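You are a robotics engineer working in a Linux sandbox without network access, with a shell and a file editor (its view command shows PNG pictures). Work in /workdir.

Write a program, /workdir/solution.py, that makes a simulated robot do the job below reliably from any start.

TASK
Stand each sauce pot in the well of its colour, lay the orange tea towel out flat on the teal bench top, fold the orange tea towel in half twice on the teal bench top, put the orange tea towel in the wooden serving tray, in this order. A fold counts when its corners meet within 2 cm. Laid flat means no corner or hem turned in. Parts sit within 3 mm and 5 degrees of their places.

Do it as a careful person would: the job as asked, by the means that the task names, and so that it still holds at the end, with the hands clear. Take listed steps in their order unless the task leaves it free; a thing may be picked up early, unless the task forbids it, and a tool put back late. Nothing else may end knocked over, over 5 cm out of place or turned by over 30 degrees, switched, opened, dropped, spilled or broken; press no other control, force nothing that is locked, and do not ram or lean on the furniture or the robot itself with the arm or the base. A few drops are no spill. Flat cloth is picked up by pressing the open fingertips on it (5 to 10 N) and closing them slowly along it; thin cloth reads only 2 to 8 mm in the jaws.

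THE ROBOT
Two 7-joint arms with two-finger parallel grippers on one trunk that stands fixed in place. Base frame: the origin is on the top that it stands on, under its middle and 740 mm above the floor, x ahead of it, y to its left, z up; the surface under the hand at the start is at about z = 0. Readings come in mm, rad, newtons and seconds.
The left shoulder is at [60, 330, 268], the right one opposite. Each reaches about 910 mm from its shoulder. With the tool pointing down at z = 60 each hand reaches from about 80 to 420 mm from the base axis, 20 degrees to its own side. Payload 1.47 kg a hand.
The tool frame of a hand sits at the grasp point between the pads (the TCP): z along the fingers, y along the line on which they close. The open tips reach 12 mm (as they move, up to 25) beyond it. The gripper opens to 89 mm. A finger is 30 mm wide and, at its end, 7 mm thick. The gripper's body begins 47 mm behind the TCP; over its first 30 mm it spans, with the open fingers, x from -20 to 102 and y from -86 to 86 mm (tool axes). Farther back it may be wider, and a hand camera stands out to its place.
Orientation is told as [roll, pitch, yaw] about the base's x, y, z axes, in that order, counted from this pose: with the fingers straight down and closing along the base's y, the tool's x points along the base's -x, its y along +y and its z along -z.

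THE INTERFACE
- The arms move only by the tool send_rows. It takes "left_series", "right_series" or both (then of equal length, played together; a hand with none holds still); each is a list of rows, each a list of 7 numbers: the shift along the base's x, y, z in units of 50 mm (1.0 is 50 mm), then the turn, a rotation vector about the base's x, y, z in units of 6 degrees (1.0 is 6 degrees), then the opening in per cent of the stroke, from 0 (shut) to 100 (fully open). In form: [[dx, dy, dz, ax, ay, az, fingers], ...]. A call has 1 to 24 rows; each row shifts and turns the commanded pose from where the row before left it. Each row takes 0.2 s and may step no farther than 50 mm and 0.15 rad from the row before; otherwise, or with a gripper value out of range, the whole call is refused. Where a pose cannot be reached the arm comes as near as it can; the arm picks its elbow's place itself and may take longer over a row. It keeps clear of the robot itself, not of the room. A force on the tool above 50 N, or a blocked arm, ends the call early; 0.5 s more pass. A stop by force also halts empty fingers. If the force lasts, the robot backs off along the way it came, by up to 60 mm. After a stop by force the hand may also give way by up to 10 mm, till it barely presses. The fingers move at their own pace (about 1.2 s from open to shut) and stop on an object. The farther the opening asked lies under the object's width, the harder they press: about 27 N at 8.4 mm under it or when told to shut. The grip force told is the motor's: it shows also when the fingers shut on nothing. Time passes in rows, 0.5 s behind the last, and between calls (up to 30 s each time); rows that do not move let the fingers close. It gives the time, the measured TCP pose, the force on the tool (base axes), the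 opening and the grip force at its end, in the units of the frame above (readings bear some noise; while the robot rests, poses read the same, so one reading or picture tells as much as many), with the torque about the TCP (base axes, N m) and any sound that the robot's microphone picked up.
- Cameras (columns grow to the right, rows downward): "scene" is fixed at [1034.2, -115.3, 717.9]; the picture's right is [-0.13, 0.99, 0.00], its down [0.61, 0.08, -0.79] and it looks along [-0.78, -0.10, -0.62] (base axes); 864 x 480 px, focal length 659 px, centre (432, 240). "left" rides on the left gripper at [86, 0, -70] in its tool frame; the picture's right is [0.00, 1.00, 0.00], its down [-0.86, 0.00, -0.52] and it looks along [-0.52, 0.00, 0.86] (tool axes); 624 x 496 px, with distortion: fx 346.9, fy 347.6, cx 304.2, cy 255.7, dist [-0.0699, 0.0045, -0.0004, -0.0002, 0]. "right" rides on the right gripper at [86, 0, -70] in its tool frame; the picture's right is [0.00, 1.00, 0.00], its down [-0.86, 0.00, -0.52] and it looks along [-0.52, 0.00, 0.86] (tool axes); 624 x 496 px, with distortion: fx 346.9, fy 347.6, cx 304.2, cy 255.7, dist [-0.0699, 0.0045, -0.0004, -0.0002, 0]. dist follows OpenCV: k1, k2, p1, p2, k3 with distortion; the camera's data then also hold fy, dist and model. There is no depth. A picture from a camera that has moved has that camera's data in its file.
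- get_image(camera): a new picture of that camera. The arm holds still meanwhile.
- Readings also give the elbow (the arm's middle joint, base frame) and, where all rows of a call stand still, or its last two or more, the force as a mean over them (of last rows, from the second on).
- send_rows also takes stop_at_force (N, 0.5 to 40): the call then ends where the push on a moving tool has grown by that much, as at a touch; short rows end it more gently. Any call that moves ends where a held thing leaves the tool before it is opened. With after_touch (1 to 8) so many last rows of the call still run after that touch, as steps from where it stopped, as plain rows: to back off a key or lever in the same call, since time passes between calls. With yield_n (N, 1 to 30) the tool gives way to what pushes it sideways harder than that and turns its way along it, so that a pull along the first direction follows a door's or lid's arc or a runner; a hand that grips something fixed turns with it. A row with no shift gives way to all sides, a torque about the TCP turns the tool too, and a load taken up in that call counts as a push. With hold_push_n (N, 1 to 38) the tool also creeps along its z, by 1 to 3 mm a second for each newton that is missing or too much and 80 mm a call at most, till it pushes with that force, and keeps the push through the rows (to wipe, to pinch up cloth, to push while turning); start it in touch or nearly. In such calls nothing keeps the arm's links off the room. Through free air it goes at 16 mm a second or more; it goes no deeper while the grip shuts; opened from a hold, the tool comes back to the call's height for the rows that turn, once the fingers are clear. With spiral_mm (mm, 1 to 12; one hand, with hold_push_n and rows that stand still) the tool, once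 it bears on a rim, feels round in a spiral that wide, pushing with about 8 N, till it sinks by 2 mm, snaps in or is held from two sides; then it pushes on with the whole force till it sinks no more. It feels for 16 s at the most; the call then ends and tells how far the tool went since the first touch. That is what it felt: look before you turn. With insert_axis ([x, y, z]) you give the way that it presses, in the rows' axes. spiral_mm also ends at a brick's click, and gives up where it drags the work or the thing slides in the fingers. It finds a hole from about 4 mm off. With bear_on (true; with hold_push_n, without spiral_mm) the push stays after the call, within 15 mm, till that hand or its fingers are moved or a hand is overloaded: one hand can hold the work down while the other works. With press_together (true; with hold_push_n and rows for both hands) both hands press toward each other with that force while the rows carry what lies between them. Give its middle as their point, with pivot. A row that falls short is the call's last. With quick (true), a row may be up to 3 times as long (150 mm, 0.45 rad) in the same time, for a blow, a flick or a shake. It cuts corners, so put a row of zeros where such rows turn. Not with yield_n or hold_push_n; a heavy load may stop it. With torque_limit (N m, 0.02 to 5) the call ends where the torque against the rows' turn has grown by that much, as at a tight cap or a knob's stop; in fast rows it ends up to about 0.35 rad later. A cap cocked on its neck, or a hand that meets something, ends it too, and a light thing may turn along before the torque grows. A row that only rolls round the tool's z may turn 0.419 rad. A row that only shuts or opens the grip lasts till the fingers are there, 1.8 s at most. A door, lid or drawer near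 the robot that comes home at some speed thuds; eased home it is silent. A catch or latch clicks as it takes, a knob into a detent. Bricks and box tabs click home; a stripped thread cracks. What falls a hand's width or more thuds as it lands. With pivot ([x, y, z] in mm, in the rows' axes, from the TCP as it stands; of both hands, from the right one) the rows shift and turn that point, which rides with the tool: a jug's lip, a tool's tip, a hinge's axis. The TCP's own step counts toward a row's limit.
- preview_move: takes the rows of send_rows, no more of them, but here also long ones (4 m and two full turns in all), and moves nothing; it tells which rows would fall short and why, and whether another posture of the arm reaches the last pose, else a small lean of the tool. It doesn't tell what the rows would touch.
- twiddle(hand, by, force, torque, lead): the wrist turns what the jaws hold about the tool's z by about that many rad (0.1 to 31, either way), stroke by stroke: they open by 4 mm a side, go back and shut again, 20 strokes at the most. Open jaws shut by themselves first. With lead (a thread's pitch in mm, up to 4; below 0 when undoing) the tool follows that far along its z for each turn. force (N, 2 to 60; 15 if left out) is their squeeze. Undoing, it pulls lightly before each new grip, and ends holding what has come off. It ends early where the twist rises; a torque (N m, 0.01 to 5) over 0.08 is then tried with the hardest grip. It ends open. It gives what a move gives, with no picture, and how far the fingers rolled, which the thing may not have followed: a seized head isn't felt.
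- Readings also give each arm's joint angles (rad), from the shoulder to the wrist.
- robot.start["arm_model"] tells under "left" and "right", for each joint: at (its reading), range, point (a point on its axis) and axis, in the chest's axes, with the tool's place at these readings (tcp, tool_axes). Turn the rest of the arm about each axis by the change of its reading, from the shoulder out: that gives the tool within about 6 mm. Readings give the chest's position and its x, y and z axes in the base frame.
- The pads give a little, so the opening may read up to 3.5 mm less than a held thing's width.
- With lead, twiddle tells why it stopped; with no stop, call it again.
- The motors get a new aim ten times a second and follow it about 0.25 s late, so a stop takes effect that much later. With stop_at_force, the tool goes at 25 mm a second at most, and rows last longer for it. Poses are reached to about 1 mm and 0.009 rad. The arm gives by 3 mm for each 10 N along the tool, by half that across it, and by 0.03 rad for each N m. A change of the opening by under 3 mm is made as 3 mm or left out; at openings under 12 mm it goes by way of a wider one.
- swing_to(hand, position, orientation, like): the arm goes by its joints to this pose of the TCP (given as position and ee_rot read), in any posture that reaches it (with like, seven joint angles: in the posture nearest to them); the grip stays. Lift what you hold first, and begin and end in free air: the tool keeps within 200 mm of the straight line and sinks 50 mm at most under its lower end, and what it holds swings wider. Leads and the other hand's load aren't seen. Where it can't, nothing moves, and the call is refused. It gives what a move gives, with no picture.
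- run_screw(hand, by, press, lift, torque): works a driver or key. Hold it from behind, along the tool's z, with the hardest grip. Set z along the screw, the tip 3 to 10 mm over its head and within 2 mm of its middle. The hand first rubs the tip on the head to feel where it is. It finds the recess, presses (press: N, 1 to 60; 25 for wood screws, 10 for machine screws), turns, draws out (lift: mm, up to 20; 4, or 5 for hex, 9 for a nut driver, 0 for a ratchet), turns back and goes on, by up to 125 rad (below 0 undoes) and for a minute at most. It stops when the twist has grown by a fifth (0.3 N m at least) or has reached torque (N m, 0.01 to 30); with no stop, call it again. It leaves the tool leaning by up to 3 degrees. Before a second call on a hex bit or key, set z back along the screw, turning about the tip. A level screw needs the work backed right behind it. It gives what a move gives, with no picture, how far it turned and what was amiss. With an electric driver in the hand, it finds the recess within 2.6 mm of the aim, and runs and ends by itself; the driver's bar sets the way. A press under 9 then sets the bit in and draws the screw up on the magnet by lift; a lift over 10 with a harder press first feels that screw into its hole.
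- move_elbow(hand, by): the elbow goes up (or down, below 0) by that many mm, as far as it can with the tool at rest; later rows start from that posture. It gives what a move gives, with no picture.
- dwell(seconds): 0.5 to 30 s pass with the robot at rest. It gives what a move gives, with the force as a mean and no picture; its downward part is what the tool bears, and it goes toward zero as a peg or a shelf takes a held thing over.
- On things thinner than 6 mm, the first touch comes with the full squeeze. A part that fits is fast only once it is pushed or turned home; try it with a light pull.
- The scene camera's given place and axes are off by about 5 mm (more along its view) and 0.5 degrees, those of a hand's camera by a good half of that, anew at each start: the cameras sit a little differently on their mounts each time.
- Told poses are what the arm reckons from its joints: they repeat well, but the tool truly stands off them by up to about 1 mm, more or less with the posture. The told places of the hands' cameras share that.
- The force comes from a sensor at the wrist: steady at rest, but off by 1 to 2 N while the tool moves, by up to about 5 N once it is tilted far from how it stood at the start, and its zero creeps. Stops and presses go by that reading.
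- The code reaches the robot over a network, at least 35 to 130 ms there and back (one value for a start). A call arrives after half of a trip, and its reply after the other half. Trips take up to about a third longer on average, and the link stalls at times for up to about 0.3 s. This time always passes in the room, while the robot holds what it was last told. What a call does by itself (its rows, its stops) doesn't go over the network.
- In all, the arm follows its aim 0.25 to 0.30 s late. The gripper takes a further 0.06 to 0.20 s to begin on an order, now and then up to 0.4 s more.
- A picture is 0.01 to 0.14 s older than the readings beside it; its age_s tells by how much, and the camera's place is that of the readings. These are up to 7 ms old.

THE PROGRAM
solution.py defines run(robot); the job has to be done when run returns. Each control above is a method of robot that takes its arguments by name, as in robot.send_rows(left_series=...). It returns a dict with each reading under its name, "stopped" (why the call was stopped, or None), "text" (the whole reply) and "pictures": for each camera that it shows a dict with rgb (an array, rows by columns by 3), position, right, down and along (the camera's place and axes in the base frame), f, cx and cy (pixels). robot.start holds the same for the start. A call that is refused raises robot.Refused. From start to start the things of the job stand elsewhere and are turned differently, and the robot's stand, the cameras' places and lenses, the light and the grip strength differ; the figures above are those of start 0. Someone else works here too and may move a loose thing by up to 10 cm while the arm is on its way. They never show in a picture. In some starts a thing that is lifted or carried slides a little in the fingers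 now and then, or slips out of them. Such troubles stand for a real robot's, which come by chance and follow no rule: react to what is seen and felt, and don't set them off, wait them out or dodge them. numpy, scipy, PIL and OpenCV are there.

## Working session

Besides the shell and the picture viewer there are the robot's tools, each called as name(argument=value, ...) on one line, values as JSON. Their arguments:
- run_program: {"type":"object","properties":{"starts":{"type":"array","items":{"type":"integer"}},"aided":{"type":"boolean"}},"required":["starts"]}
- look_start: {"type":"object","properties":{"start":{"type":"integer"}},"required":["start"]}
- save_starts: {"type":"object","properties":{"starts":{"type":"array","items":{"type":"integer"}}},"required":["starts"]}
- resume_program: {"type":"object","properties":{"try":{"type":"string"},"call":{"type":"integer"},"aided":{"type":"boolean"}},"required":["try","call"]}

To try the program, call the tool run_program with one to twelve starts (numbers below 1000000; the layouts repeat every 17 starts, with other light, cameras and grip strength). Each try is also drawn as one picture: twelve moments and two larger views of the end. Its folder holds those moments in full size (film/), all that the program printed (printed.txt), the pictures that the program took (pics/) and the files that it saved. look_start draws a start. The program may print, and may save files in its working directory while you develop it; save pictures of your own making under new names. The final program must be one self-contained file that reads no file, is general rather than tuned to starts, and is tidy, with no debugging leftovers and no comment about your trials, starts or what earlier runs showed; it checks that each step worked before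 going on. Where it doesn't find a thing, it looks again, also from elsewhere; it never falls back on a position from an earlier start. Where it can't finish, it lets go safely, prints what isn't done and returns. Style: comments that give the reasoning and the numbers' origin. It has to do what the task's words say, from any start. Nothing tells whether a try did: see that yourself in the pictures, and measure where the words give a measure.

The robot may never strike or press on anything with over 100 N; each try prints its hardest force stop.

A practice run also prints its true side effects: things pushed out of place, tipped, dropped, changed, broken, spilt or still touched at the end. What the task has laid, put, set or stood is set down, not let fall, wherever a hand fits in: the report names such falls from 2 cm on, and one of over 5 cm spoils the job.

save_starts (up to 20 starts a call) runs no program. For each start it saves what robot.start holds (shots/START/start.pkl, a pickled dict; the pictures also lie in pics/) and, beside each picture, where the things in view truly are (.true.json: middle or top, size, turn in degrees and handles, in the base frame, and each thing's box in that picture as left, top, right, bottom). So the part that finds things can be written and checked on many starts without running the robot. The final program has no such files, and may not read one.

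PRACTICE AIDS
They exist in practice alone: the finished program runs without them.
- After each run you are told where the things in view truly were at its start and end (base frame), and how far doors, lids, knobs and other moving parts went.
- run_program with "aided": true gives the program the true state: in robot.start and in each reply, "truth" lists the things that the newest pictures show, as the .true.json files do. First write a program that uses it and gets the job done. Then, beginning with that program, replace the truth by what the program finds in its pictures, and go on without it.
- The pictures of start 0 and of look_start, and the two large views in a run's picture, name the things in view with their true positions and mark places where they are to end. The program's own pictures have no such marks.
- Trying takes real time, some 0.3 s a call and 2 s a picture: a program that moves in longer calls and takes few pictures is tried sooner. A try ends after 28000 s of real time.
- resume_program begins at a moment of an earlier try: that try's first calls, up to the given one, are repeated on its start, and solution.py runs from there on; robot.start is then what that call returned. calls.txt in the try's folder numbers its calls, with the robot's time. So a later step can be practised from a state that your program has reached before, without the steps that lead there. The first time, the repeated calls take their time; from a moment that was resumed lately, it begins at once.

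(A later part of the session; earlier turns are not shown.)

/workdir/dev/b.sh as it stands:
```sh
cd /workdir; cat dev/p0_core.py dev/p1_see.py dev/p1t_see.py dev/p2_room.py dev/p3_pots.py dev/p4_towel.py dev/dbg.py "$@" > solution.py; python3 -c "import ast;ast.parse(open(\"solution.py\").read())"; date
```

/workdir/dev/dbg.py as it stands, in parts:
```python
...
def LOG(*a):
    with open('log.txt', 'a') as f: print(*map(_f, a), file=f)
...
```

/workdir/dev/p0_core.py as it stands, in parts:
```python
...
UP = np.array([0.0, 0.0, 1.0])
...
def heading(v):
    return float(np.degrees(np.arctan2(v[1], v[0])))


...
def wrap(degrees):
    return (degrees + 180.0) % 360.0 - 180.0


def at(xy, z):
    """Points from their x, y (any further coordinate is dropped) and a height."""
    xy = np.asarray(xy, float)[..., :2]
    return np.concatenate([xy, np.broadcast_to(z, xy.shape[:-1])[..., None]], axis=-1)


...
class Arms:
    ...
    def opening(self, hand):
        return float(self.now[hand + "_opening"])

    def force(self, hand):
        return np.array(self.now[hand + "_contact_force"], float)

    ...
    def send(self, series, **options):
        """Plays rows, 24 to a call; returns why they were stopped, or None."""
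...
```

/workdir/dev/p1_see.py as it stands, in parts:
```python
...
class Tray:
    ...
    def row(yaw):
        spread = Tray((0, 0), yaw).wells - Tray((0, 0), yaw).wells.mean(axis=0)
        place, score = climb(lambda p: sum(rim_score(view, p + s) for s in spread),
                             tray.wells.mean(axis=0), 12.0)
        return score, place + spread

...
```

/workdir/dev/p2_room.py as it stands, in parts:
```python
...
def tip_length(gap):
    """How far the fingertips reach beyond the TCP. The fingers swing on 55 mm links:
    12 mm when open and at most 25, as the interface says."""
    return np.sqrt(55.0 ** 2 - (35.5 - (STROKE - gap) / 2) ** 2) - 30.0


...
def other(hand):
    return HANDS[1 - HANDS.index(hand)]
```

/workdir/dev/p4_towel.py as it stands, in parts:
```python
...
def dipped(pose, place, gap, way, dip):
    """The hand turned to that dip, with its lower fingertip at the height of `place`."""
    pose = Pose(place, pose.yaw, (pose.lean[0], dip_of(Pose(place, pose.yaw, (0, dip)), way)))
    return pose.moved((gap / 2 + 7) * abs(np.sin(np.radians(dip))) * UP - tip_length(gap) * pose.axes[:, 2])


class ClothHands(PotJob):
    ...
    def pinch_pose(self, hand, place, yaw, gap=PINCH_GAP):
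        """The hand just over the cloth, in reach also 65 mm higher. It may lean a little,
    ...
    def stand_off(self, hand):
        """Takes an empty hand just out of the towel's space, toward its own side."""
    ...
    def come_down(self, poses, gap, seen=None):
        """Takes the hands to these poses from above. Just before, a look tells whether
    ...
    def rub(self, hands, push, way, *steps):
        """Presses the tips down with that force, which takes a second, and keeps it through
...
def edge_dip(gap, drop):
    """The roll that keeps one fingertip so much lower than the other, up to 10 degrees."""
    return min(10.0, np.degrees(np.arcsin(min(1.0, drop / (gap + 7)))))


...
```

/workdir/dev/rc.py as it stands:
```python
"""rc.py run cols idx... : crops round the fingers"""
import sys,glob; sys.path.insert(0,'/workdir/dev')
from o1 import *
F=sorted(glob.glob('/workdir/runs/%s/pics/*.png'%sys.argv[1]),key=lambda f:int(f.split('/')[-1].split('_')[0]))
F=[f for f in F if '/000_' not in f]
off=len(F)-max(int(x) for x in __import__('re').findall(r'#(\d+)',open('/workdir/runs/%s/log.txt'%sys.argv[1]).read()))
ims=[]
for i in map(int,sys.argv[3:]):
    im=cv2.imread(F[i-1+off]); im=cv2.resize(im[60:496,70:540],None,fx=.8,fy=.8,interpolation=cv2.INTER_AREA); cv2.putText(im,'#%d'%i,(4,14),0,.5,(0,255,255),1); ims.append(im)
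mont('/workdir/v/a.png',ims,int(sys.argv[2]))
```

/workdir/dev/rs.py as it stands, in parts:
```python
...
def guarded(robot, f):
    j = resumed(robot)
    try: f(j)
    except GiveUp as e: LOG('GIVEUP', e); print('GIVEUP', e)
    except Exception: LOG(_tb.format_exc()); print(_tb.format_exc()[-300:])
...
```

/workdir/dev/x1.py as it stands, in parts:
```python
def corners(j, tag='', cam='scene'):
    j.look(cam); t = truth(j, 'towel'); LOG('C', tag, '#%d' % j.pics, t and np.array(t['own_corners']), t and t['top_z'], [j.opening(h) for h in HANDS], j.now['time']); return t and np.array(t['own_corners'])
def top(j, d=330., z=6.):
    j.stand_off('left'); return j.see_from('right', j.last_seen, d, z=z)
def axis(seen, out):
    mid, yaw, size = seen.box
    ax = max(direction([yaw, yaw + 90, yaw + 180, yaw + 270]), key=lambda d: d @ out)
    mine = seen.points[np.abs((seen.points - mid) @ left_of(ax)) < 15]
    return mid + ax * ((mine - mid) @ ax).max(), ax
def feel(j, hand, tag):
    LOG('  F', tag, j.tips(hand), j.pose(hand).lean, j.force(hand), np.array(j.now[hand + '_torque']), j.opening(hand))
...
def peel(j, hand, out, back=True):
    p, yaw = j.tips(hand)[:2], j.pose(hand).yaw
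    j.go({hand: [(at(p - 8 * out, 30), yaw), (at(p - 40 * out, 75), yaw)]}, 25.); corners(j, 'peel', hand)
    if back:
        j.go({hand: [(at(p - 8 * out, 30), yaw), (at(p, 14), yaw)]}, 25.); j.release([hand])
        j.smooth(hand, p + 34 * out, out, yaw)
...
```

View /workdir/v/a.png

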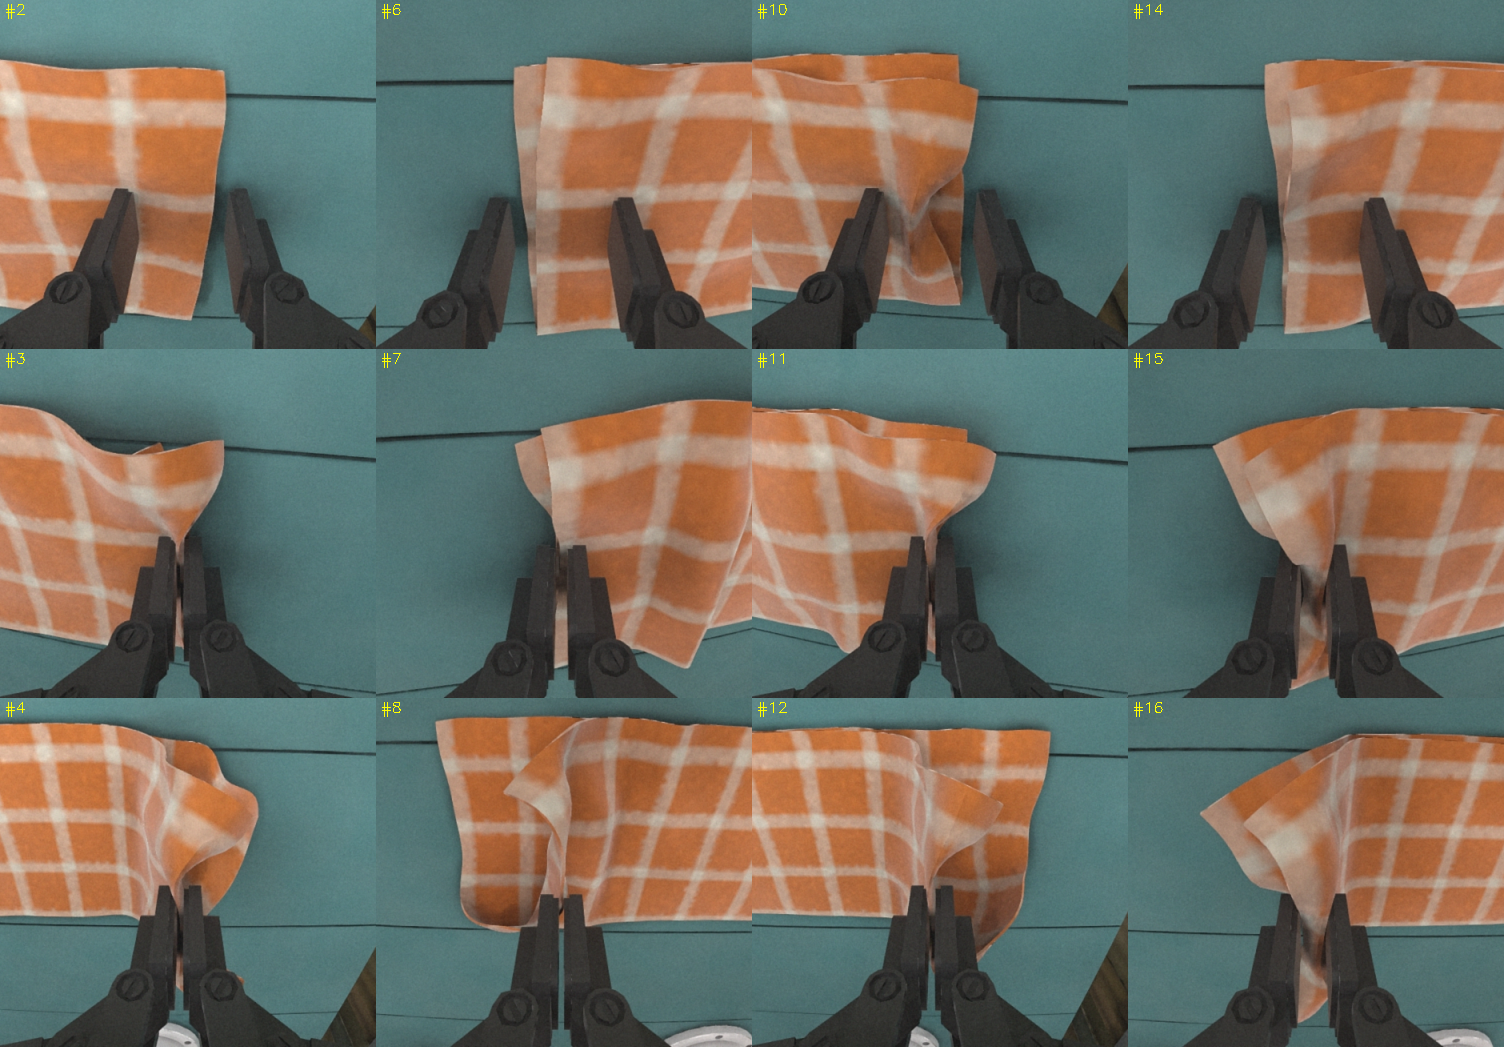

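```bash
cd /workdir; grep -n "def tip_length" -A6 dev/p*.py; cat >> dev/xm.py <<'E'
def bpinch(j, hand, edge, out, gap, drop, push=9., beside=6., aim=-0.3, k=0.3, stepmm=4., pics=False):
    yaw = 180 + wrap(2 * (heading(out) + 90)) / 2
    spot = edge - (gap / 2 - beside) * out
    LOG('BP', hand, edge, dict(gap=gap, h=drop, push=push, beside=beside, aim=aim))
    pose = dipped(j.pinch_pose(hand, spot, yaw, gap), at(spot, 8 + drop), gap, out, edge_dip(gap, drop))
    j.come_down({hand: pose}, gap)
    here = j.pose(hand); j.send({hand: [row(here, here, gap)] * 2})
    f0, t0 = j.force(hand), np.array(j.now[hand + '_torque'])
    def shape(g, d): return dipped(here, at((g - gap) / 2 * out, 0), g, out, edge_dip(g, d))
    def balance(g):
        f, t = j.force(hand) - f0, np.array(j.now[hand + '_torque']) - t0
        return (1000 * t @ np.cross(at(out, 0), UP) - tip_length(g) * f[:2] @ out) / max(f[2], 2.) / (g / 2 + 3.5), f[2]
    last = shape(gap, drop); g = gap; trace = []
    j.send({hand: [row(last, last, g)] * 6}, hold_push_n=push)
    for n in range(40):
        b, fz = balance(g); trace.append('%.0f/%.2f:%.2f(%.0f)' % (j.opening(hand), drop, b, fz))
        drop = float(np.clip(drop - k * (np.clip(b, -1.3, 1.3) - aim), 0., 9.))
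        if g < gap or abs(b - aim) < 0.4 or n > 8: g -= stepmm
        if g < 14: break
        new = shape(g, drop); j.gap[hand] = g
        j.send({hand: [row(last, new, g)] + [row(new, new, g)] * 3}, hold_push_n=push); last = new
    LOG('  ', ' '.join(trace))
    if pics: corners(j, 'half', hand)
    j.rub([hand], 7., out, (-j.gap[hand] / 2, 0., edge_dip(0, drop), 3))
    feel(j, hand, 'shut')
E
cat dev/xm.py > dev/x1.py; cat >> dev/x1.py <<'E'
def exp(j):
    Y = np.array([0, 1.]); j.last_seen = j.middle
    for hand, out in (('right', -Y), ('left', Y), ('right', -Y), ('left', Y)):
        seen = top(j, 460.); j.stand_off(other(hand))
        edge, out = axis(seen, out)
        bpinch(j, hand, edge, out, 40., 1.8, pics=True); peel(j, hand, out)
    top(j, 460.)
def run(robot): guarded(robot, exp)
E
python3 dev/rs.py dev/x1.py 033_start35:510
```

```text
dev/p2_room.py:10:def tip_length(gap):
dev/p2_room.py-11-    """How far the fingertips reach beyond the TCP. The fingers swing on 55 mm links:
dev/p2_room.py-12-    12 mm when open and at most 25, as the interface says."""
dev/p2_room.py-13-    return np.sqrt(55.0 ** 2 - (35.5 - (STROKE - gap) / 2) ** 2) - 30.0
dev/p2_room.py-14-
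dev/p2_room.py-15-
dev/p2_room.py-16-def elbow_rear(x, sideways):
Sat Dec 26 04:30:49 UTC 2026
033_start35 ['320', '510.1', 's', 'get_image']
```

resume_program(try="033_start35", call=320, aided=true)

```text
start 35: the program ran to its end; ended at 681 s after 120 calls; force stops 0; side effects: none; picture: runs/035_start35/film.png
truly, at the start (base frame, mm): wooden serving tray middle [299.0, 352.0, 16.0], turned -164.0 degrees; chilli sauce pot middle [142.0, -191.0, 30.0], turned -109.0 degrees; garlic sauce pot middle [49.0, 97.0, 30.0], turned -7.0 degrees; mint sauce pot middle [134.0, 53.0, 30.0], turned 180.0 degrees; mango sauce pot middle [367.0, 42.0, 30.0], turned 150.0 degrees; orange tea towel middle [406.0, -228.0, 25.0], its own corners [[474.0, -292.0, 16.0], [384.0, -271.0, 1.0], [428.0, -193.0, 27.0], [475.0, -288.0, 44.0]], 19% lying open; teal bench top top [200.0, 100.0, 0.0], turned 90.0 degrees; serving tray top [290.0, 381.0, 6.0], turned -164.0 degrees
truly, at the end (base frame, mm): wooden serving tray middle [299.0, 351.0, 16.0], turned -164.0 degrees; chilli sauce pot middle [403.0, 251.0, 36.0], turned 38.0 degrees; garlic sauce pot middle [358.0, 238.0, 36.0], turned -22.0 degrees; mint sauce pot middle [311.0, 224.0, 36.0], turned -129.0 degrees; mango sauce pot middle [264.0, 211.0, 36.0], turned -161.0 degrees; orange tea towel middle [359.0, -297.0, 3.0], its own corners [[423.0, -100.0, 1.0], [427.0, -487.0, 1.0], [418.0, -495.0, 2.0], [384.0, -109.0, 7.0]], 50% lying open; teal bench top top [200.0, 100.0, 0.0], turned 90.0 degrees
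```

```bash
cd /workdir; cut -c1-300 runs/035_start35/log.txt; python3 dev/rc.py 035_start35 4 2 5 8 11 3 6 9 12
```

```text
area 1 [365,-248] 19.6 0.109
  pic #1 right t 514 (0.5 ([354,-247] 90 [402,150]) [394,140] [401,142] [1.72,3.71,1.34,4.24] 1) {15 [[414,-46,1],[415,-441,1],[419,-447,2],[418,-56,1]] 0.5}
BP right [354,-447] {40 1.8 9 6 -0.3}
   40/1.80:0.12(9) 40/1.67:-0.42(9) 36/1.71:-0.58(10) 33/1.79:-0.93(9) 28/1.98:-0.19(7) 24/1.95:-1.03(8) 22/2.17:0.17(10) 17/2.03:-0.22(9)
C half #2 [[414,-46,1],[411,-437,8],[412,-441,22],[418,-56,1]] 26 (39.7 16.7) 531
  F shut [356,-415,2] [-0.3,-10.2] [0.1,-2.1,6.6] [0.0,0.06,0.01] 3.2
C peel #3 [[415,-46,1],[359,-408,1],[403,-398,82],[418,-56,1]] 97 (39.7 2.7) 535
  pic #4 right t 549 (0.486 ([356,-276] 90.4 [401,143]) [391,128] [399,143] [1.28,2.82,1.82,2.46] 1) {19 [[420,-78,1],[391,-454,1],[414,-475,1],[422,-88,1]] 0.5}
BP left [355,-78] {40 1.8 9 6 -0.3}
   41/1.80:0.27(11) 40/1.63:0.34(9) 40/1.44:0.03(9) 36/1.34:-0.00(10) 33/1.25:0.00(9) 29/1.16:-0.71(10) 24/1.28:-0.90(8) 20/1.46:-0.64(8) 16/1.56:-0.50(9)
C half #5 [[410,-81,9],[391,-454,1],[414,-475,1],[417,-90,8]] 29 (15.9 40) 574
  F shut [357,-114,2] [-0.6,9.7] [-0.1,2.1,7.7] [-0.03,-0.03,0.0] 2.7
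C peel #6 [[401,-153,97],[391,-454,1],[413,-475,1],[399,-154,98]] 100 (2.4 40) 578
  pic #7 right t 599 (0.479 ([358,-273] 89.4 [400,140]) [392,129] [399,138] [1.9,5.7,0.6,3.2] 1) {20 [[422,-76,1],[390,-454,1],[414,-469,1],[418,-82,4]] 0.5}
BP right [356,-469] {40 1.8 9 6 -0.3}
   40/1.80:-0.44(8) 37/1.84:-0.08(7) 32/1.78:0.12(7) 28/1.65:-0.65(9) 24/1.76:-0.67(9) 20/1.87:-0.47(8) 16/1.92:-1.01(8)
C half #8 [[421,-77,1],[414,-453,2],[414,-464,5],[418,-83,4]] 26 (39.7 15.9) 615
  F shut [357,-436,1] [-0.3,-10.1] [-0.3,-2.4,6.3] [0.04,0.05,-0.01] 4.3
C peel #9 [[421,-77,1],[381,-439,38],[403,-432,79],[418,-84,4]] 95 (39.7 3.5) 620
  pic #10 right t 635 (0.484 ([356,-308] 91.4 [403,141]) [390,137] [403,140] [13.6,3.3,2.1,1.7] 1) {25 [[412,-106,1],[427,-493,1],[413,-506,1],[410,-113,4]] 0.5}
BP left [351,-107] {40 1.8 9 6 -0.3}
   41/1.80:0.38(10) 40/1.60:0.33(8) 41/1.41:-0.01(9) 36/1.32:0.30(11) 32/1.14:-0.08(10) 28/1.07:-0.18(10) 24/1.04:-0.69(9) 20/1.15:-0.84(9) 16/1.32:0.04(10)
C half #11 [[405,-114,22],[427,-493,1],[413,-506,1],[407,-120,20]] 34 (15.9 39.7) 658
  F shut [353,-143,1] [-0.3,9.5] [0.3,0.5,7.2] [-0.02,0.0,0.01] 3.2
C peel #12 [[406,-188,100],[427,-493,1],[413,-506,1],[403,-190,93]] 100 (3.2 39.7) 662
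  pic #13 right t 681 (0.488 ([358,-297] 90.3 [408,142]) [392,135] [403,140] [2.3,13.5,1.8,1.7] 1) {28 [[423,-100,1],[427,-487,1],[418,-495,2],[384,-109,7]] 0.5}
```

View /workdir/v/a.png

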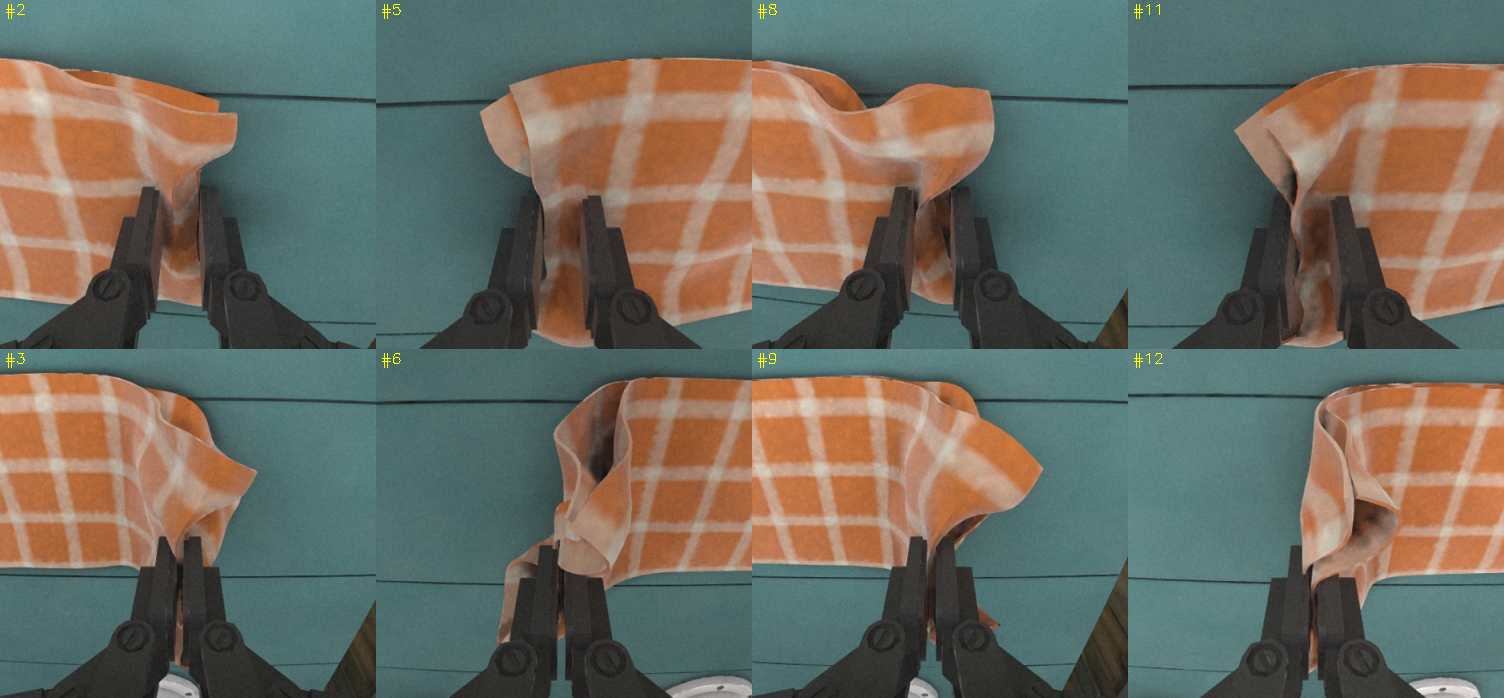

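```bash
cd /workdir; python3 - <<'E'
s=open('dev/xm.py').read()
s=s.replace("j.rub([hand], 7., out, (-j.gap[hand] / 2, 0., edge_dip(0, drop), 3))","j.rub([hand], push, out, (-j.gap[hand] / 2, 0., edge_dip(j.gap[hand], drop), 3))")
open('dev/xm.py','w').write(s)
E
cat > dev/mk1.sh <<'E'
cd /workdir; cat dev/xm.py > dev/x1.py; cat >> dev/x1.py <<F
def exp(j):
    Y = np.array([0, 1.]); j.last_seen = j.middle
    seen = top(j, 460.)
    for hand, out in (('right', -Y),):
        edge, out = axis(seen, out)
        bpinch(j, hand, edge, out, $1, pics=True); peel(j, hand, out)
    top(j, 460.)
def run(robot): guarded(robot, exp)
F
python3 dev/rs.py dev/x1.py 033_start35:510
E
sh dev/mk1.sh "60., 1.8, push=12., stepmm=5."
```

```text
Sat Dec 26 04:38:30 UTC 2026
033_start35 ['320', '510.1', 's', 'get_image']
```

resume_program(try="033_start35", call=320, aided=true)

```text
start 35: the program ran to its end; ended at 556 s after 33 calls; force stops 0; side effects: none; picture: runs/036_start35/film.png
truly, at the start (base frame, mm): wooden serving tray middle [299.0, 352.0, 16.0], turned -164.0 degrees; chilli sauce pot middle [142.0, -191.0, 30.0], turned -109.0 degrees; garlic sauce pot middle [49.0, 97.0, 30.0], turned -7.0 degrees; mint sauce pot middle [134.0, 53.0, 30.0], turned 180.0 degrees; mango sauce pot middle [367.0, 42.0, 30.0], turned 150.0 degrees; orange tea towel middle [406.0, -228.0, 25.0], its own corners [[474.0, -292.0, 16.0], [384.0, -271.0, 1.0], [428.0, -193.0, 27.0], [475.0, -288.0, 44.0]], 19% lying open; teal bench top top [200.0, 100.0, 0.0], turned 90.0 degrees; serving tray top [290.0, 381.0, 6.0], turned -164.0 degrees
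truly, at the end (base frame, mm): wooden serving tray middle [299.0, 351.0, 16.0], turned -164.0 degrees; chilli sauce pot middle [403.0, 251.0, 36.0], turned 38.0 degrees; garlic sauce pot middle [358.0, 238.0, 36.0], turned -22.0 degrees; mint sauce pot middle [311.0, 224.0, 36.0], turned -129.0 degrees; mango sauce pot middle [264.0, 211.0, 36.0], turned -161.0 degrees; orange tea towel middle [353.0, -293.0, 4.0], its own corners [[405.0, -92.0, 1.0], [406.0, -405.0, 5.0], [419.0, -488.0, 1.0], [409.0, -104.0, 1.0]], 49% lying open; teal bench top top [200.0, 100.0, 0.0], turned 90.0 degrees
```

```bash
cd /workdir; sh dev/mk1.sh "44., 1.6, push=18., stepmm=5., aim=-0.5"
```

```text
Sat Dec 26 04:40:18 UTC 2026
033_start35 ['320', '510.1', 's', 'get_image']
```

resume_program(try="033_start35", call=320, aided=true)

```text
start 35: the program ran to its end; ended at 550 s after 29 calls; force stops 0; side effects: none; picture: runs/037_start35/film.png
truly, at the start (base frame, mm): wooden serving tray middle [299.0, 352.0, 16.0], turned -164.0 degrees; chilli sauce pot middle [142.0, -191.0, 30.0], turned -109.0 degrees; garlic sauce pot middle [49.0, 97.0, 30.0], turned -7.0 degrees; mint sauce pot middle [134.0, 53.0, 30.0], turned 180.0 degrees; mango sauce pot middle [367.0, 42.0, 30.0], turned 150.0 degrees; orange tea towel middle [406.0, -228.0, 25.0], its own corners [[474.0, -292.0, 16.0], [384.0, -271.0, 1.0], [428.0, -193.0, 27.0], [475.0, -288.0, 44.0]], 19% lying open; teal bench top top [200.0, 100.0, 0.0], turned 90.0 degrees; serving tray top [290.0, 381.0, 6.0], turned -164.0 degrees
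truly, at the end (base frame, mm): wooden serving tray middle [299.0, 351.0, 16.0], turned -164.0 degrees; chilli sauce pot middle [403.0, 251.0, 36.0], turned 38.0 degrees; garlic sauce pot middle [358.0, 238.0, 36.0], turned -22.0 degrees; mint sauce pot middle [311.0, 224.0, 36.0], turned -129.0 degrees; mango sauce pot middle [264.0, 211.0, 36.0], turned -161.0 degrees; orange tea towel middle [359.0, -251.0, 3.0], its own corners [[414.0, -49.0, 1.0], [430.0, -439.0, 1.0], [426.0, -446.0, 1.0], [417.0, -59.0, 1.0]], 51% lying open; teal bench top top [200.0, 100.0, 0.0], turned 90.0 degrees
```

```bash
cd /workdir; for r in 036 037; do tail -n +3 runs/${r}_start35/log.txt | cut -c1-300; python3 dev/rc.py ${r}_start35 2 2 3; cp v/a.png v/$r.png; done; python3 -c "
import cv2,numpy as np
cv2.imwrite('/workdir/v/a.png',np.hstack([cv2.imread('/workdir/v/%s.png'%r) for r in ('036','037')]))"
```

```text
BP right [354,-447] {60 1.8 12 6 -0.3}
   61/1.80:0.26(11) 61/1.63:0.07(12) 57/1.52:0.10(12) 52/1.40:-0.33(12) 37/1.41:-0.40(12) 40/1.44:-0.08(11) 36/1.37:0.02(14) 30/1.28:-0.08(14) 25/1.21:-0.49(12) 20/1.27:-0.14(15) 15/1.22:-1.59(12)
C half #2 [[415,-47,1],[411,-422,2],[413,-431,4],[418,-57,1]] 23 (39.7 15.1) 537
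  F shut [358,-395,1] [-0.52,-3.9] [0.9,-3.6,10.3] [0.05,0.16,0.01] 11.6
C peel #3 [[415,-47,1],[417,-347,16],[414,-364,67],[418,-57,1]] 91 (39.7 11.1) 541
  pic #4 right t 556 (0.483 ([351,-296] 92.5 [406,144]) [391,129] [403,141] [6.4,3.7,2.2,3.7] 0.989) {21 [[405,-92,1],[406,-405,5],[419,-488,1],[409,-104,1]] 0.49}
BP right [354,-447] {44 1.6 18 6 -0.5}
   45/1.60:-0.34(18) 41/1.55:-0.29(17) 36/1.49:-0.07(18) 29/1.36:-0.71(18) 25/1.42:-1.07(16) 19/1.60:-0.66(18) 14/1.64:-0.62(17)
C half #2 [[415,-47,1],[413,-439,1],[415,-442,2],[418,-57,1]] 23 (39.7 14) 530
  F shut [359,-412,1] [-0.92,-4.7] [0.3,-4.9,16.7] [0.09,0.09,0.01] 5.7
   OFF 17 right [354,-368,91] [359,-372,99] 180 [0.0,0.0]
C peel #3 [[415,-47,1],[403,-386,73],[406,-392,72],[418,-57,1]] 85 (39.7 2.7) 534
  pic #4 right t 550 (0.498 ([356,-251] 92.1 [405,145]) [397,138] [404,144] [2.22,3.04,2.45,2.23] 1) {13 [[414,-49,1],[430,-439,1],[426,-446,1],[417,-59,1]] 0.51}
```

View /workdir/v/a.png

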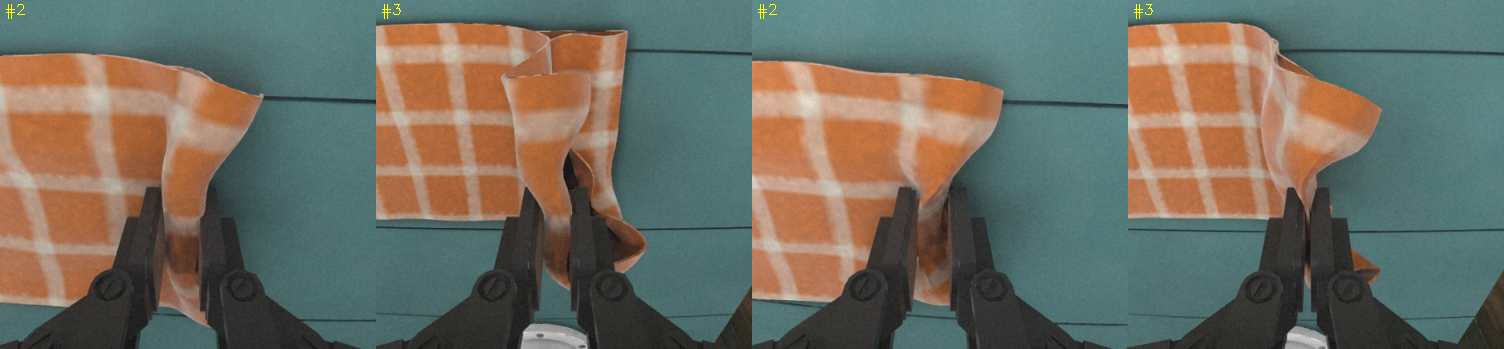

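```bash
cd /workdir; cat dev/p2_room.py; sed -n '/^class Tray/,/^def /p' dev/p1_see.py
```

```text
# ------------------------------------------------- keeping clear of the room

# The fence stands about 205 mm behind the origin. Poses are chosen so that an upright
# elbow stays before the first x; no move is made that takes it past the second.
REAR_PLANNED, REAR_NEVER = -135.0, -180.0


def tip_length(gap):
    """How far the fingertips reach beyond the TCP. The fingers swing on 55 mm links:
    12 mm when open and at most 25, as the interface says."""
    return np.sqrt(55.0 ** 2 - (35.5 - (STROKE - gap) / 2) ** 2) - 30.0


def elbow_rear(x, sideways):
    """The rearmost x of the elbow's housing, which reaches 60 mm round the joint and
    120 mm along its axis; `sideways` is that axis' x."""
    return x - 60.0 - 60.0 * np.abs(sideways)


def hand_points(gap):
    """Points on the outside of the hand, in its tool frame."""
    tip, half = tip_length(gap), gap / 2
    blocks = [((-15, 0, 15), (half, half + 8), (tip, tip - 20)),       # pads
              ((-15, 15), (half + 20,), (tip - 42,)),                  # finger roots
              ((-20, 20), (half + 42,), (-47, -77)),                   # knuckles
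              ((70, 86, 102), (0, 20), (-47, -90)),                    # camera
              ((-38, 38), (0, 55), (-80, -150)),                       # body
              ((-70,), (20,), (-85, -130)),                            # box on its back
              ((-45, 45), (25,), (-200, -260)), ((0,), (50,), (-200, -260))]   # wrist
    points = np.array([p for block in blocks for p in itertools.product(*block)], float)
    return np.r_[points, points * [1, -1, 1]]


class Room(Arms):
    """The arms together with what is known of the bench and the things on it."""

    def __init__(self, robot):
        super().__init__(robot)
        self.bench, self.tray, self.heap = None, None, []
        self.pots = {}                                        # colour: (place, height of its foot)
        self.load = dict.fromkeys(HANDS, np.zeros((0, 3)))    # a held pot, in the tool frame

    def posts(self, without=()):
        """Upright cylinders to keep off, as rows of x, y, radius, bottom, top."""
        posts = [(0, 0, 52, 0, 60), (20, 0, 40, 55, 112), (-70, 0, 40, 55, 112),
                 (-15, 0, 28, 0, 900)]                        # the mast between the arms
        for x, y, _ in self.shoulder.values():
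            posts += [(x, y, 64, 0, 14), (x, y, 48, 0, 200), (x, y, 78, 190, 330)]
        posts += [(*place, POT_RADIUS, 0, foot + POT_HEIGHT)
                  for colour, (place, foot) in self.pots.items() if colour not in without]
        return np.array(posts + ([] if "towel" in without else self.heap), float)

    def room_at(self, points, without=()):
        """The least distance from the points to the posts and the tray."""
        posts, z = self.posts(without), points[:, 2:]
        aside = np.linalg.norm(points[:, None, :2] - posts[:, :2], axis=2) - posts[:, 2]
        room = np.max([aside, z - posts[:, 4], posts[:, 3] - z], axis=0).min()
        for shape, top in ((self.tray.footprint, RIM_Z), (self.tray.box, WALL_Z)) if self.tray else ():
            room = min(room, np.maximum(-depth_in(shape, points), z[:, 0] - top).min())
        return float(room)

    def clearance(self, pose, gap, without=()):
        return self.room_at(pose.p + hand_points(gap) @ pose.axes.T, without)

    def wrist(self, hand, pose):
        """The wrist joint as seen from the shoulder. It lies 247 mm behind the TCP and
        76 mm to the side, in the upright plane of the arm (arm_model)."""
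        along = pose.axes[:, 2]
        flange = pose.p - 247.0 * along - self.shoulder[hand]
        return flange + 76.0 * unit(np.cross(np.cross(UP, flange), along))

    def stretch(self, hand, pose):
        return float(np.linalg.norm(self.wrist(hand, pose)))

    def rear(self, hand, pose):
        """How far back the elbow reaches when it stands over the line from shoulder to
        wrist; the upper arm is 298 mm long and the forearm 351 mm (arm_model)."""
        wrist = self.wrist(hand, pose)
        span, level = np.linalg.norm(wrist), np.linalg.norm(wrist[:2])
        opened = np.arccos(np.clip((298.0 ** 2 + span ** 2 - 351.0 ** 2) / (2 * 298.0 * span), -1, 1))
        out = 298.0 * np.cos(np.arctan2(wrist[2], level) + opened)
        return elbow_rear(self.shoulder[hand][0] + out * wrist[0] / level, wrist[1] / level)

    def in_reach(self, hand, pose):
        """The arm spans 134 to 648 mm. Folded up, or with its wrist over its own foot, it
        pushes its elbow back toward the fence. The robot keeps a wrist 180 mm from the
        other arm's shoulder."""
        wrist = self.wrist(hand, pose)
        return (160 < np.linalg.norm(wrist) < 628 and wrist[:2] @ direction(self.bearing(hand, pose.p)) > 60
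                and abs(self.twist(hand, pose)) < 155 and self.rear(hand, pose) > REAR_PLANNED
                and dist((pose.p - 200 * pose.axes[:, 2])[:2], self.shoulder[other(hand)][:2]) > 190)

    def route(self, hand, start, goal, z=0.0, near=190.0):
        """Way points on an arc round the hand's own shoulder, at the height z or more:
        a straight line might pass too near the arm's foot."""
        ends = [np.array([dist(p.p[:2], self.shoulder[hand][:2]), self.bearing(hand, p.p),
                          self.twist(hand, p), max(p.p[2], z), *p.lean]) for p in (start, goal)]
        legs = max(1 if near < 200 else 2, int(np.ceil(abs(ends[1][1] - ends[0][1]) / 28.0)))
        way = []
        for k in range(legs + 1):
            radius, bearing, twist, height, *lean = ends[0] + (ends[1] - ends[0]) * k / legs
            radius = max(radius, near) if 0 < k < legs else radius
            place = self.shoulder[hand][:2] + radius * direction(bearing)
            way.append(Pose(at(place, height), bearing + 180 + twist, lean))
        return way[0 if start.p[2] < z - 3 else 1:] + ([goal] if goal.p[2] < z else [])

    def along(self, hand, start, way):
        """Poses every 30 mm or 15 degrees along the way points."""
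        poses = []
        for a, b in zip([start] + way, way):
            a, b = self.unwound(hand, a), self.unwound(hand, b)
            count = int(max(dist(a.p, b.p) / 30, abs(a.yaw - b.yaw) / 15)) + 2
            poses += [a.toward(b, s) for s in np.linspace(0, 1, count)[1:]]
        return poses

    def clear_route(self, hand, start, goal, gap, load, without=()):
        """The lowest route on which the hand, and the tool-frame points of its `load`,
        keep 12 mm off everything, or as much as they have at its ends; else None."""
        points = np.r_[hand_points(gap), load]

        def room(pose):
            return self.room_at(pose.p + points @ pose.axes.T, without)

        need = min(12.0, room(start) - 1, room(goal) - 1)
        back = min(REAR_PLANNED, self.rear(hand, start), self.rear(hand, goal)) - 12
        for z, near in itertools.product((0.0, 115.0, 150.0, 190.0, 260.0), (190.0, 280.0, 380.0)):
            way = self.route(hand, start, goal, z, near)
            if all(room(p) > need and self.rear(hand, p) > back for p in self.along(hand, start, way)):
                return way
        return None

    def foresee(self, hand, joints, poses):
        """For the arm following the poses from these joints: how far back its elbow
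        reaches at each, and a cost that is under 1.5 where the elbow stays upright, off
        the fence and every joint off its stop."""
        chain = self.chain[hand]
        track = chain.follow(joints, poses)
        points, axes = (np.array(part) for part in zip(*(chain.state(q)[:2] for q in track)))
        rear = elbow_rear(points[:, 3, 0], axes[:, 3, 0])
        elbow, wrist = (points[:, k, :2] - points[0, 0, :2] for k in (3, 5))
        aside = (elbow * left_of(wrist)).sum(axis=1) / np.linalg.norm(wrist, axis=1)
        spare = np.minimum(track - chain.range[:, 0], chain.range[:, 1] - track).min(axis=1)
        cost = ((np.maximum(REAR_PLANNED - rear, 0) / 15) ** 2 + (aside / 100) ** 2
                + (track[:, 2] / 1.2) ** 2 + (np.maximum(0.15 - spare, 0) / 0.06) ** 2)
        return rear, float(cost.max())

    def prepare(self, hand, way):
        """Where the hand is in free air, swivels the elbow to the posture from which the
        arm follows the way best. Returns the cost that is left."""
        here = self.pose(hand)
        poses = self.along(hand, here, way)
        body = here.p + np.r_[hand_points(self.gap[hand]), self.load[hand]] @ here.axes.T
        room = min(self.room_at(body), body[:, 2].min(), 50.0)
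        for _ in range(3):
            cost = self.foresee(hand, self.joints(hand), poses)[1]
            if cost < 1.5 or room < 20:
                break
            options = [(self.foresee(hand, q, poses)[1], q) for q in self.chain[hand].swivels(self.joints(hand), room / 2)]
            least, like = min(options, key=lambda o: o[0], default=(cost, None))
            if least > cost - 0.6 or not self.swing(hand, here, like):
                break
            LOG("   swivel", hand, cost, least, self.off(hand, here))
            cost = least
        return cost

    def move(self, paths, step=48.0, **options):
        for hand, path in paths.items():
            poses = self.along(hand, self.pose(hand), [path] if isinstance(path, Pose) else list(path))
            rear = self.foresee(hand, self.joints(hand), poses)[0]
            if rear.min() < min(REAR_NEVER, rear[0] - 3):
                LOG("   FENCE", hand, rear[0], rear.min(), poses[0].p, poses[-1].p)
                return "the elbow would meet the fence"
        return super().move(paths, step, **options)

    def travel(self, hand, goal, step=48.0, without=()):
        """Takes the hand to the goal if there is a way; tells whether it got there. A way
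        that no one posture serves is taken leg by leg."""
        if self.off(hand, goal) < 2:
            return True
        way = self.clear_route(hand, self.pose(hand), goal, self.gap[hand], self.load[hand], without)
        if way is None:
            return False
        legs = [way] if self.prepare(hand, way) < 2.5 else [[pose] for pose in way]
        for leg in legs:
            if len(legs) > 1:
                self.prepare(hand, leg)
            if not self.reaches({hand: leg}) or self.move({hand: leg}, step):
                return False
        return self.off(hand, goal) < 8

    def rest_pose(self, hand):
        """High up on the hand's own side, out of the other hand's way and view."""
        bearing = 48.0 * np.sign(self.shoulder[hand][1])
        return Pose(at(self.shoulder[hand][:2] + 400 * direction(bearing), 380), bearing + 180)

    def park(self, hand):
        goal = self.rest_pose(hand)
        if self.off(hand, goal) > 15 and not self.travel(hand, goal):
            here = self.pose(hand)
            self.move({hand: here.moved(-80 * here.axes[:, 2])})
            self.swing(hand, goal)

    def viewpoint(self, hand, target, distance, twist, lean=0.0):
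        """A pose whose camera has the target at that distance, 18 degrees off the
        fingers' direction: in the upper part of the picture, clear of the fingers."""
        pose = Pose(np.zeros(3), self.bearing(hand, target) + 180 + twist, (lean, 0))
        sight = np.array([86.0, 0, -70]) + distance * np.array([-0.31, 0, 0.95])
        return pose.to(target - pose.axes @ sight)

    def look_at(self, hand, target, distance, twists=(0, 50, -50, 100, -100), leans=(0, 20, -20, -40)):
        """A picture of the target from the first viewpoint that the hand can take."""
        self.park(other(hand))
        self.gap[hand] = STROKE
        for lean, twist in itertools.product(leans, twists):
            pose = self.viewpoint(hand, target, distance, twist, lean)
            if (self.in_reach(hand, pose) and self.clearance(pose, self.gap[hand]) > 10
                    and self.travel(hand, pose)):
                return self.look(hand)
        return None

    def nearer_hand(self, place):
        return min(HANDS, key=lambda h: dist(place[:2], self.shoulder[h][:2]))


def other(hand):
    return HANDS[1 - HANDS.index(hand)]
class Tray:
    """The middle of the tray's box and the direction from there to the row of wells."""

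    def __init__(self, middle, yaw):
        self.middle, self.yaw = np.array(middle, float), float(yaw)

    @cached_property
    def wells(self):
        along = WELL_PITCH * (np.arange(4)[:, None] - 1.5) * direction(self.yaw - 90)
        return self.middle + ROW_OFFSET * direction(self.yaw) + along

    @cached_property
    def box(self):
        return rectangle(self.middle, self.yaw, BOX[::-1])

    @cached_property
    def footprint(self):
        middle = self.middle + (SHELF_END - BOX[1] / 2) / 2 * direction(self.yaw)
        return rectangle(middle, self.yaw, np.array([SHELF_END + BOX[1] / 2, BOX[0]]))

    def pattern(self, xy):
        """Weights for the points: wood on the box but not around it, colour on the wells."""
        local = (xy - self.middle) @ direction([self.yaw, self.yaw + 90]).T
        beyond = (np.abs(local) - BOX[::-1] / 2 + 2).max(axis=-1)
        wells = np.linalg.norm(xy[..., None, :] - self.wells, axis=-1).min(axis=-1) < RIM_RADIUS + 2
        inside = (beyond < 0) & (beyond > -22)
        around = (beyond > 0) & (beyond < 22) & (local[..., 0] < BOX[1] / 2)
        return inside / inside.sum() - around / around.sum(), wells / wells.sum()


def find_tray(views, bench):
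```

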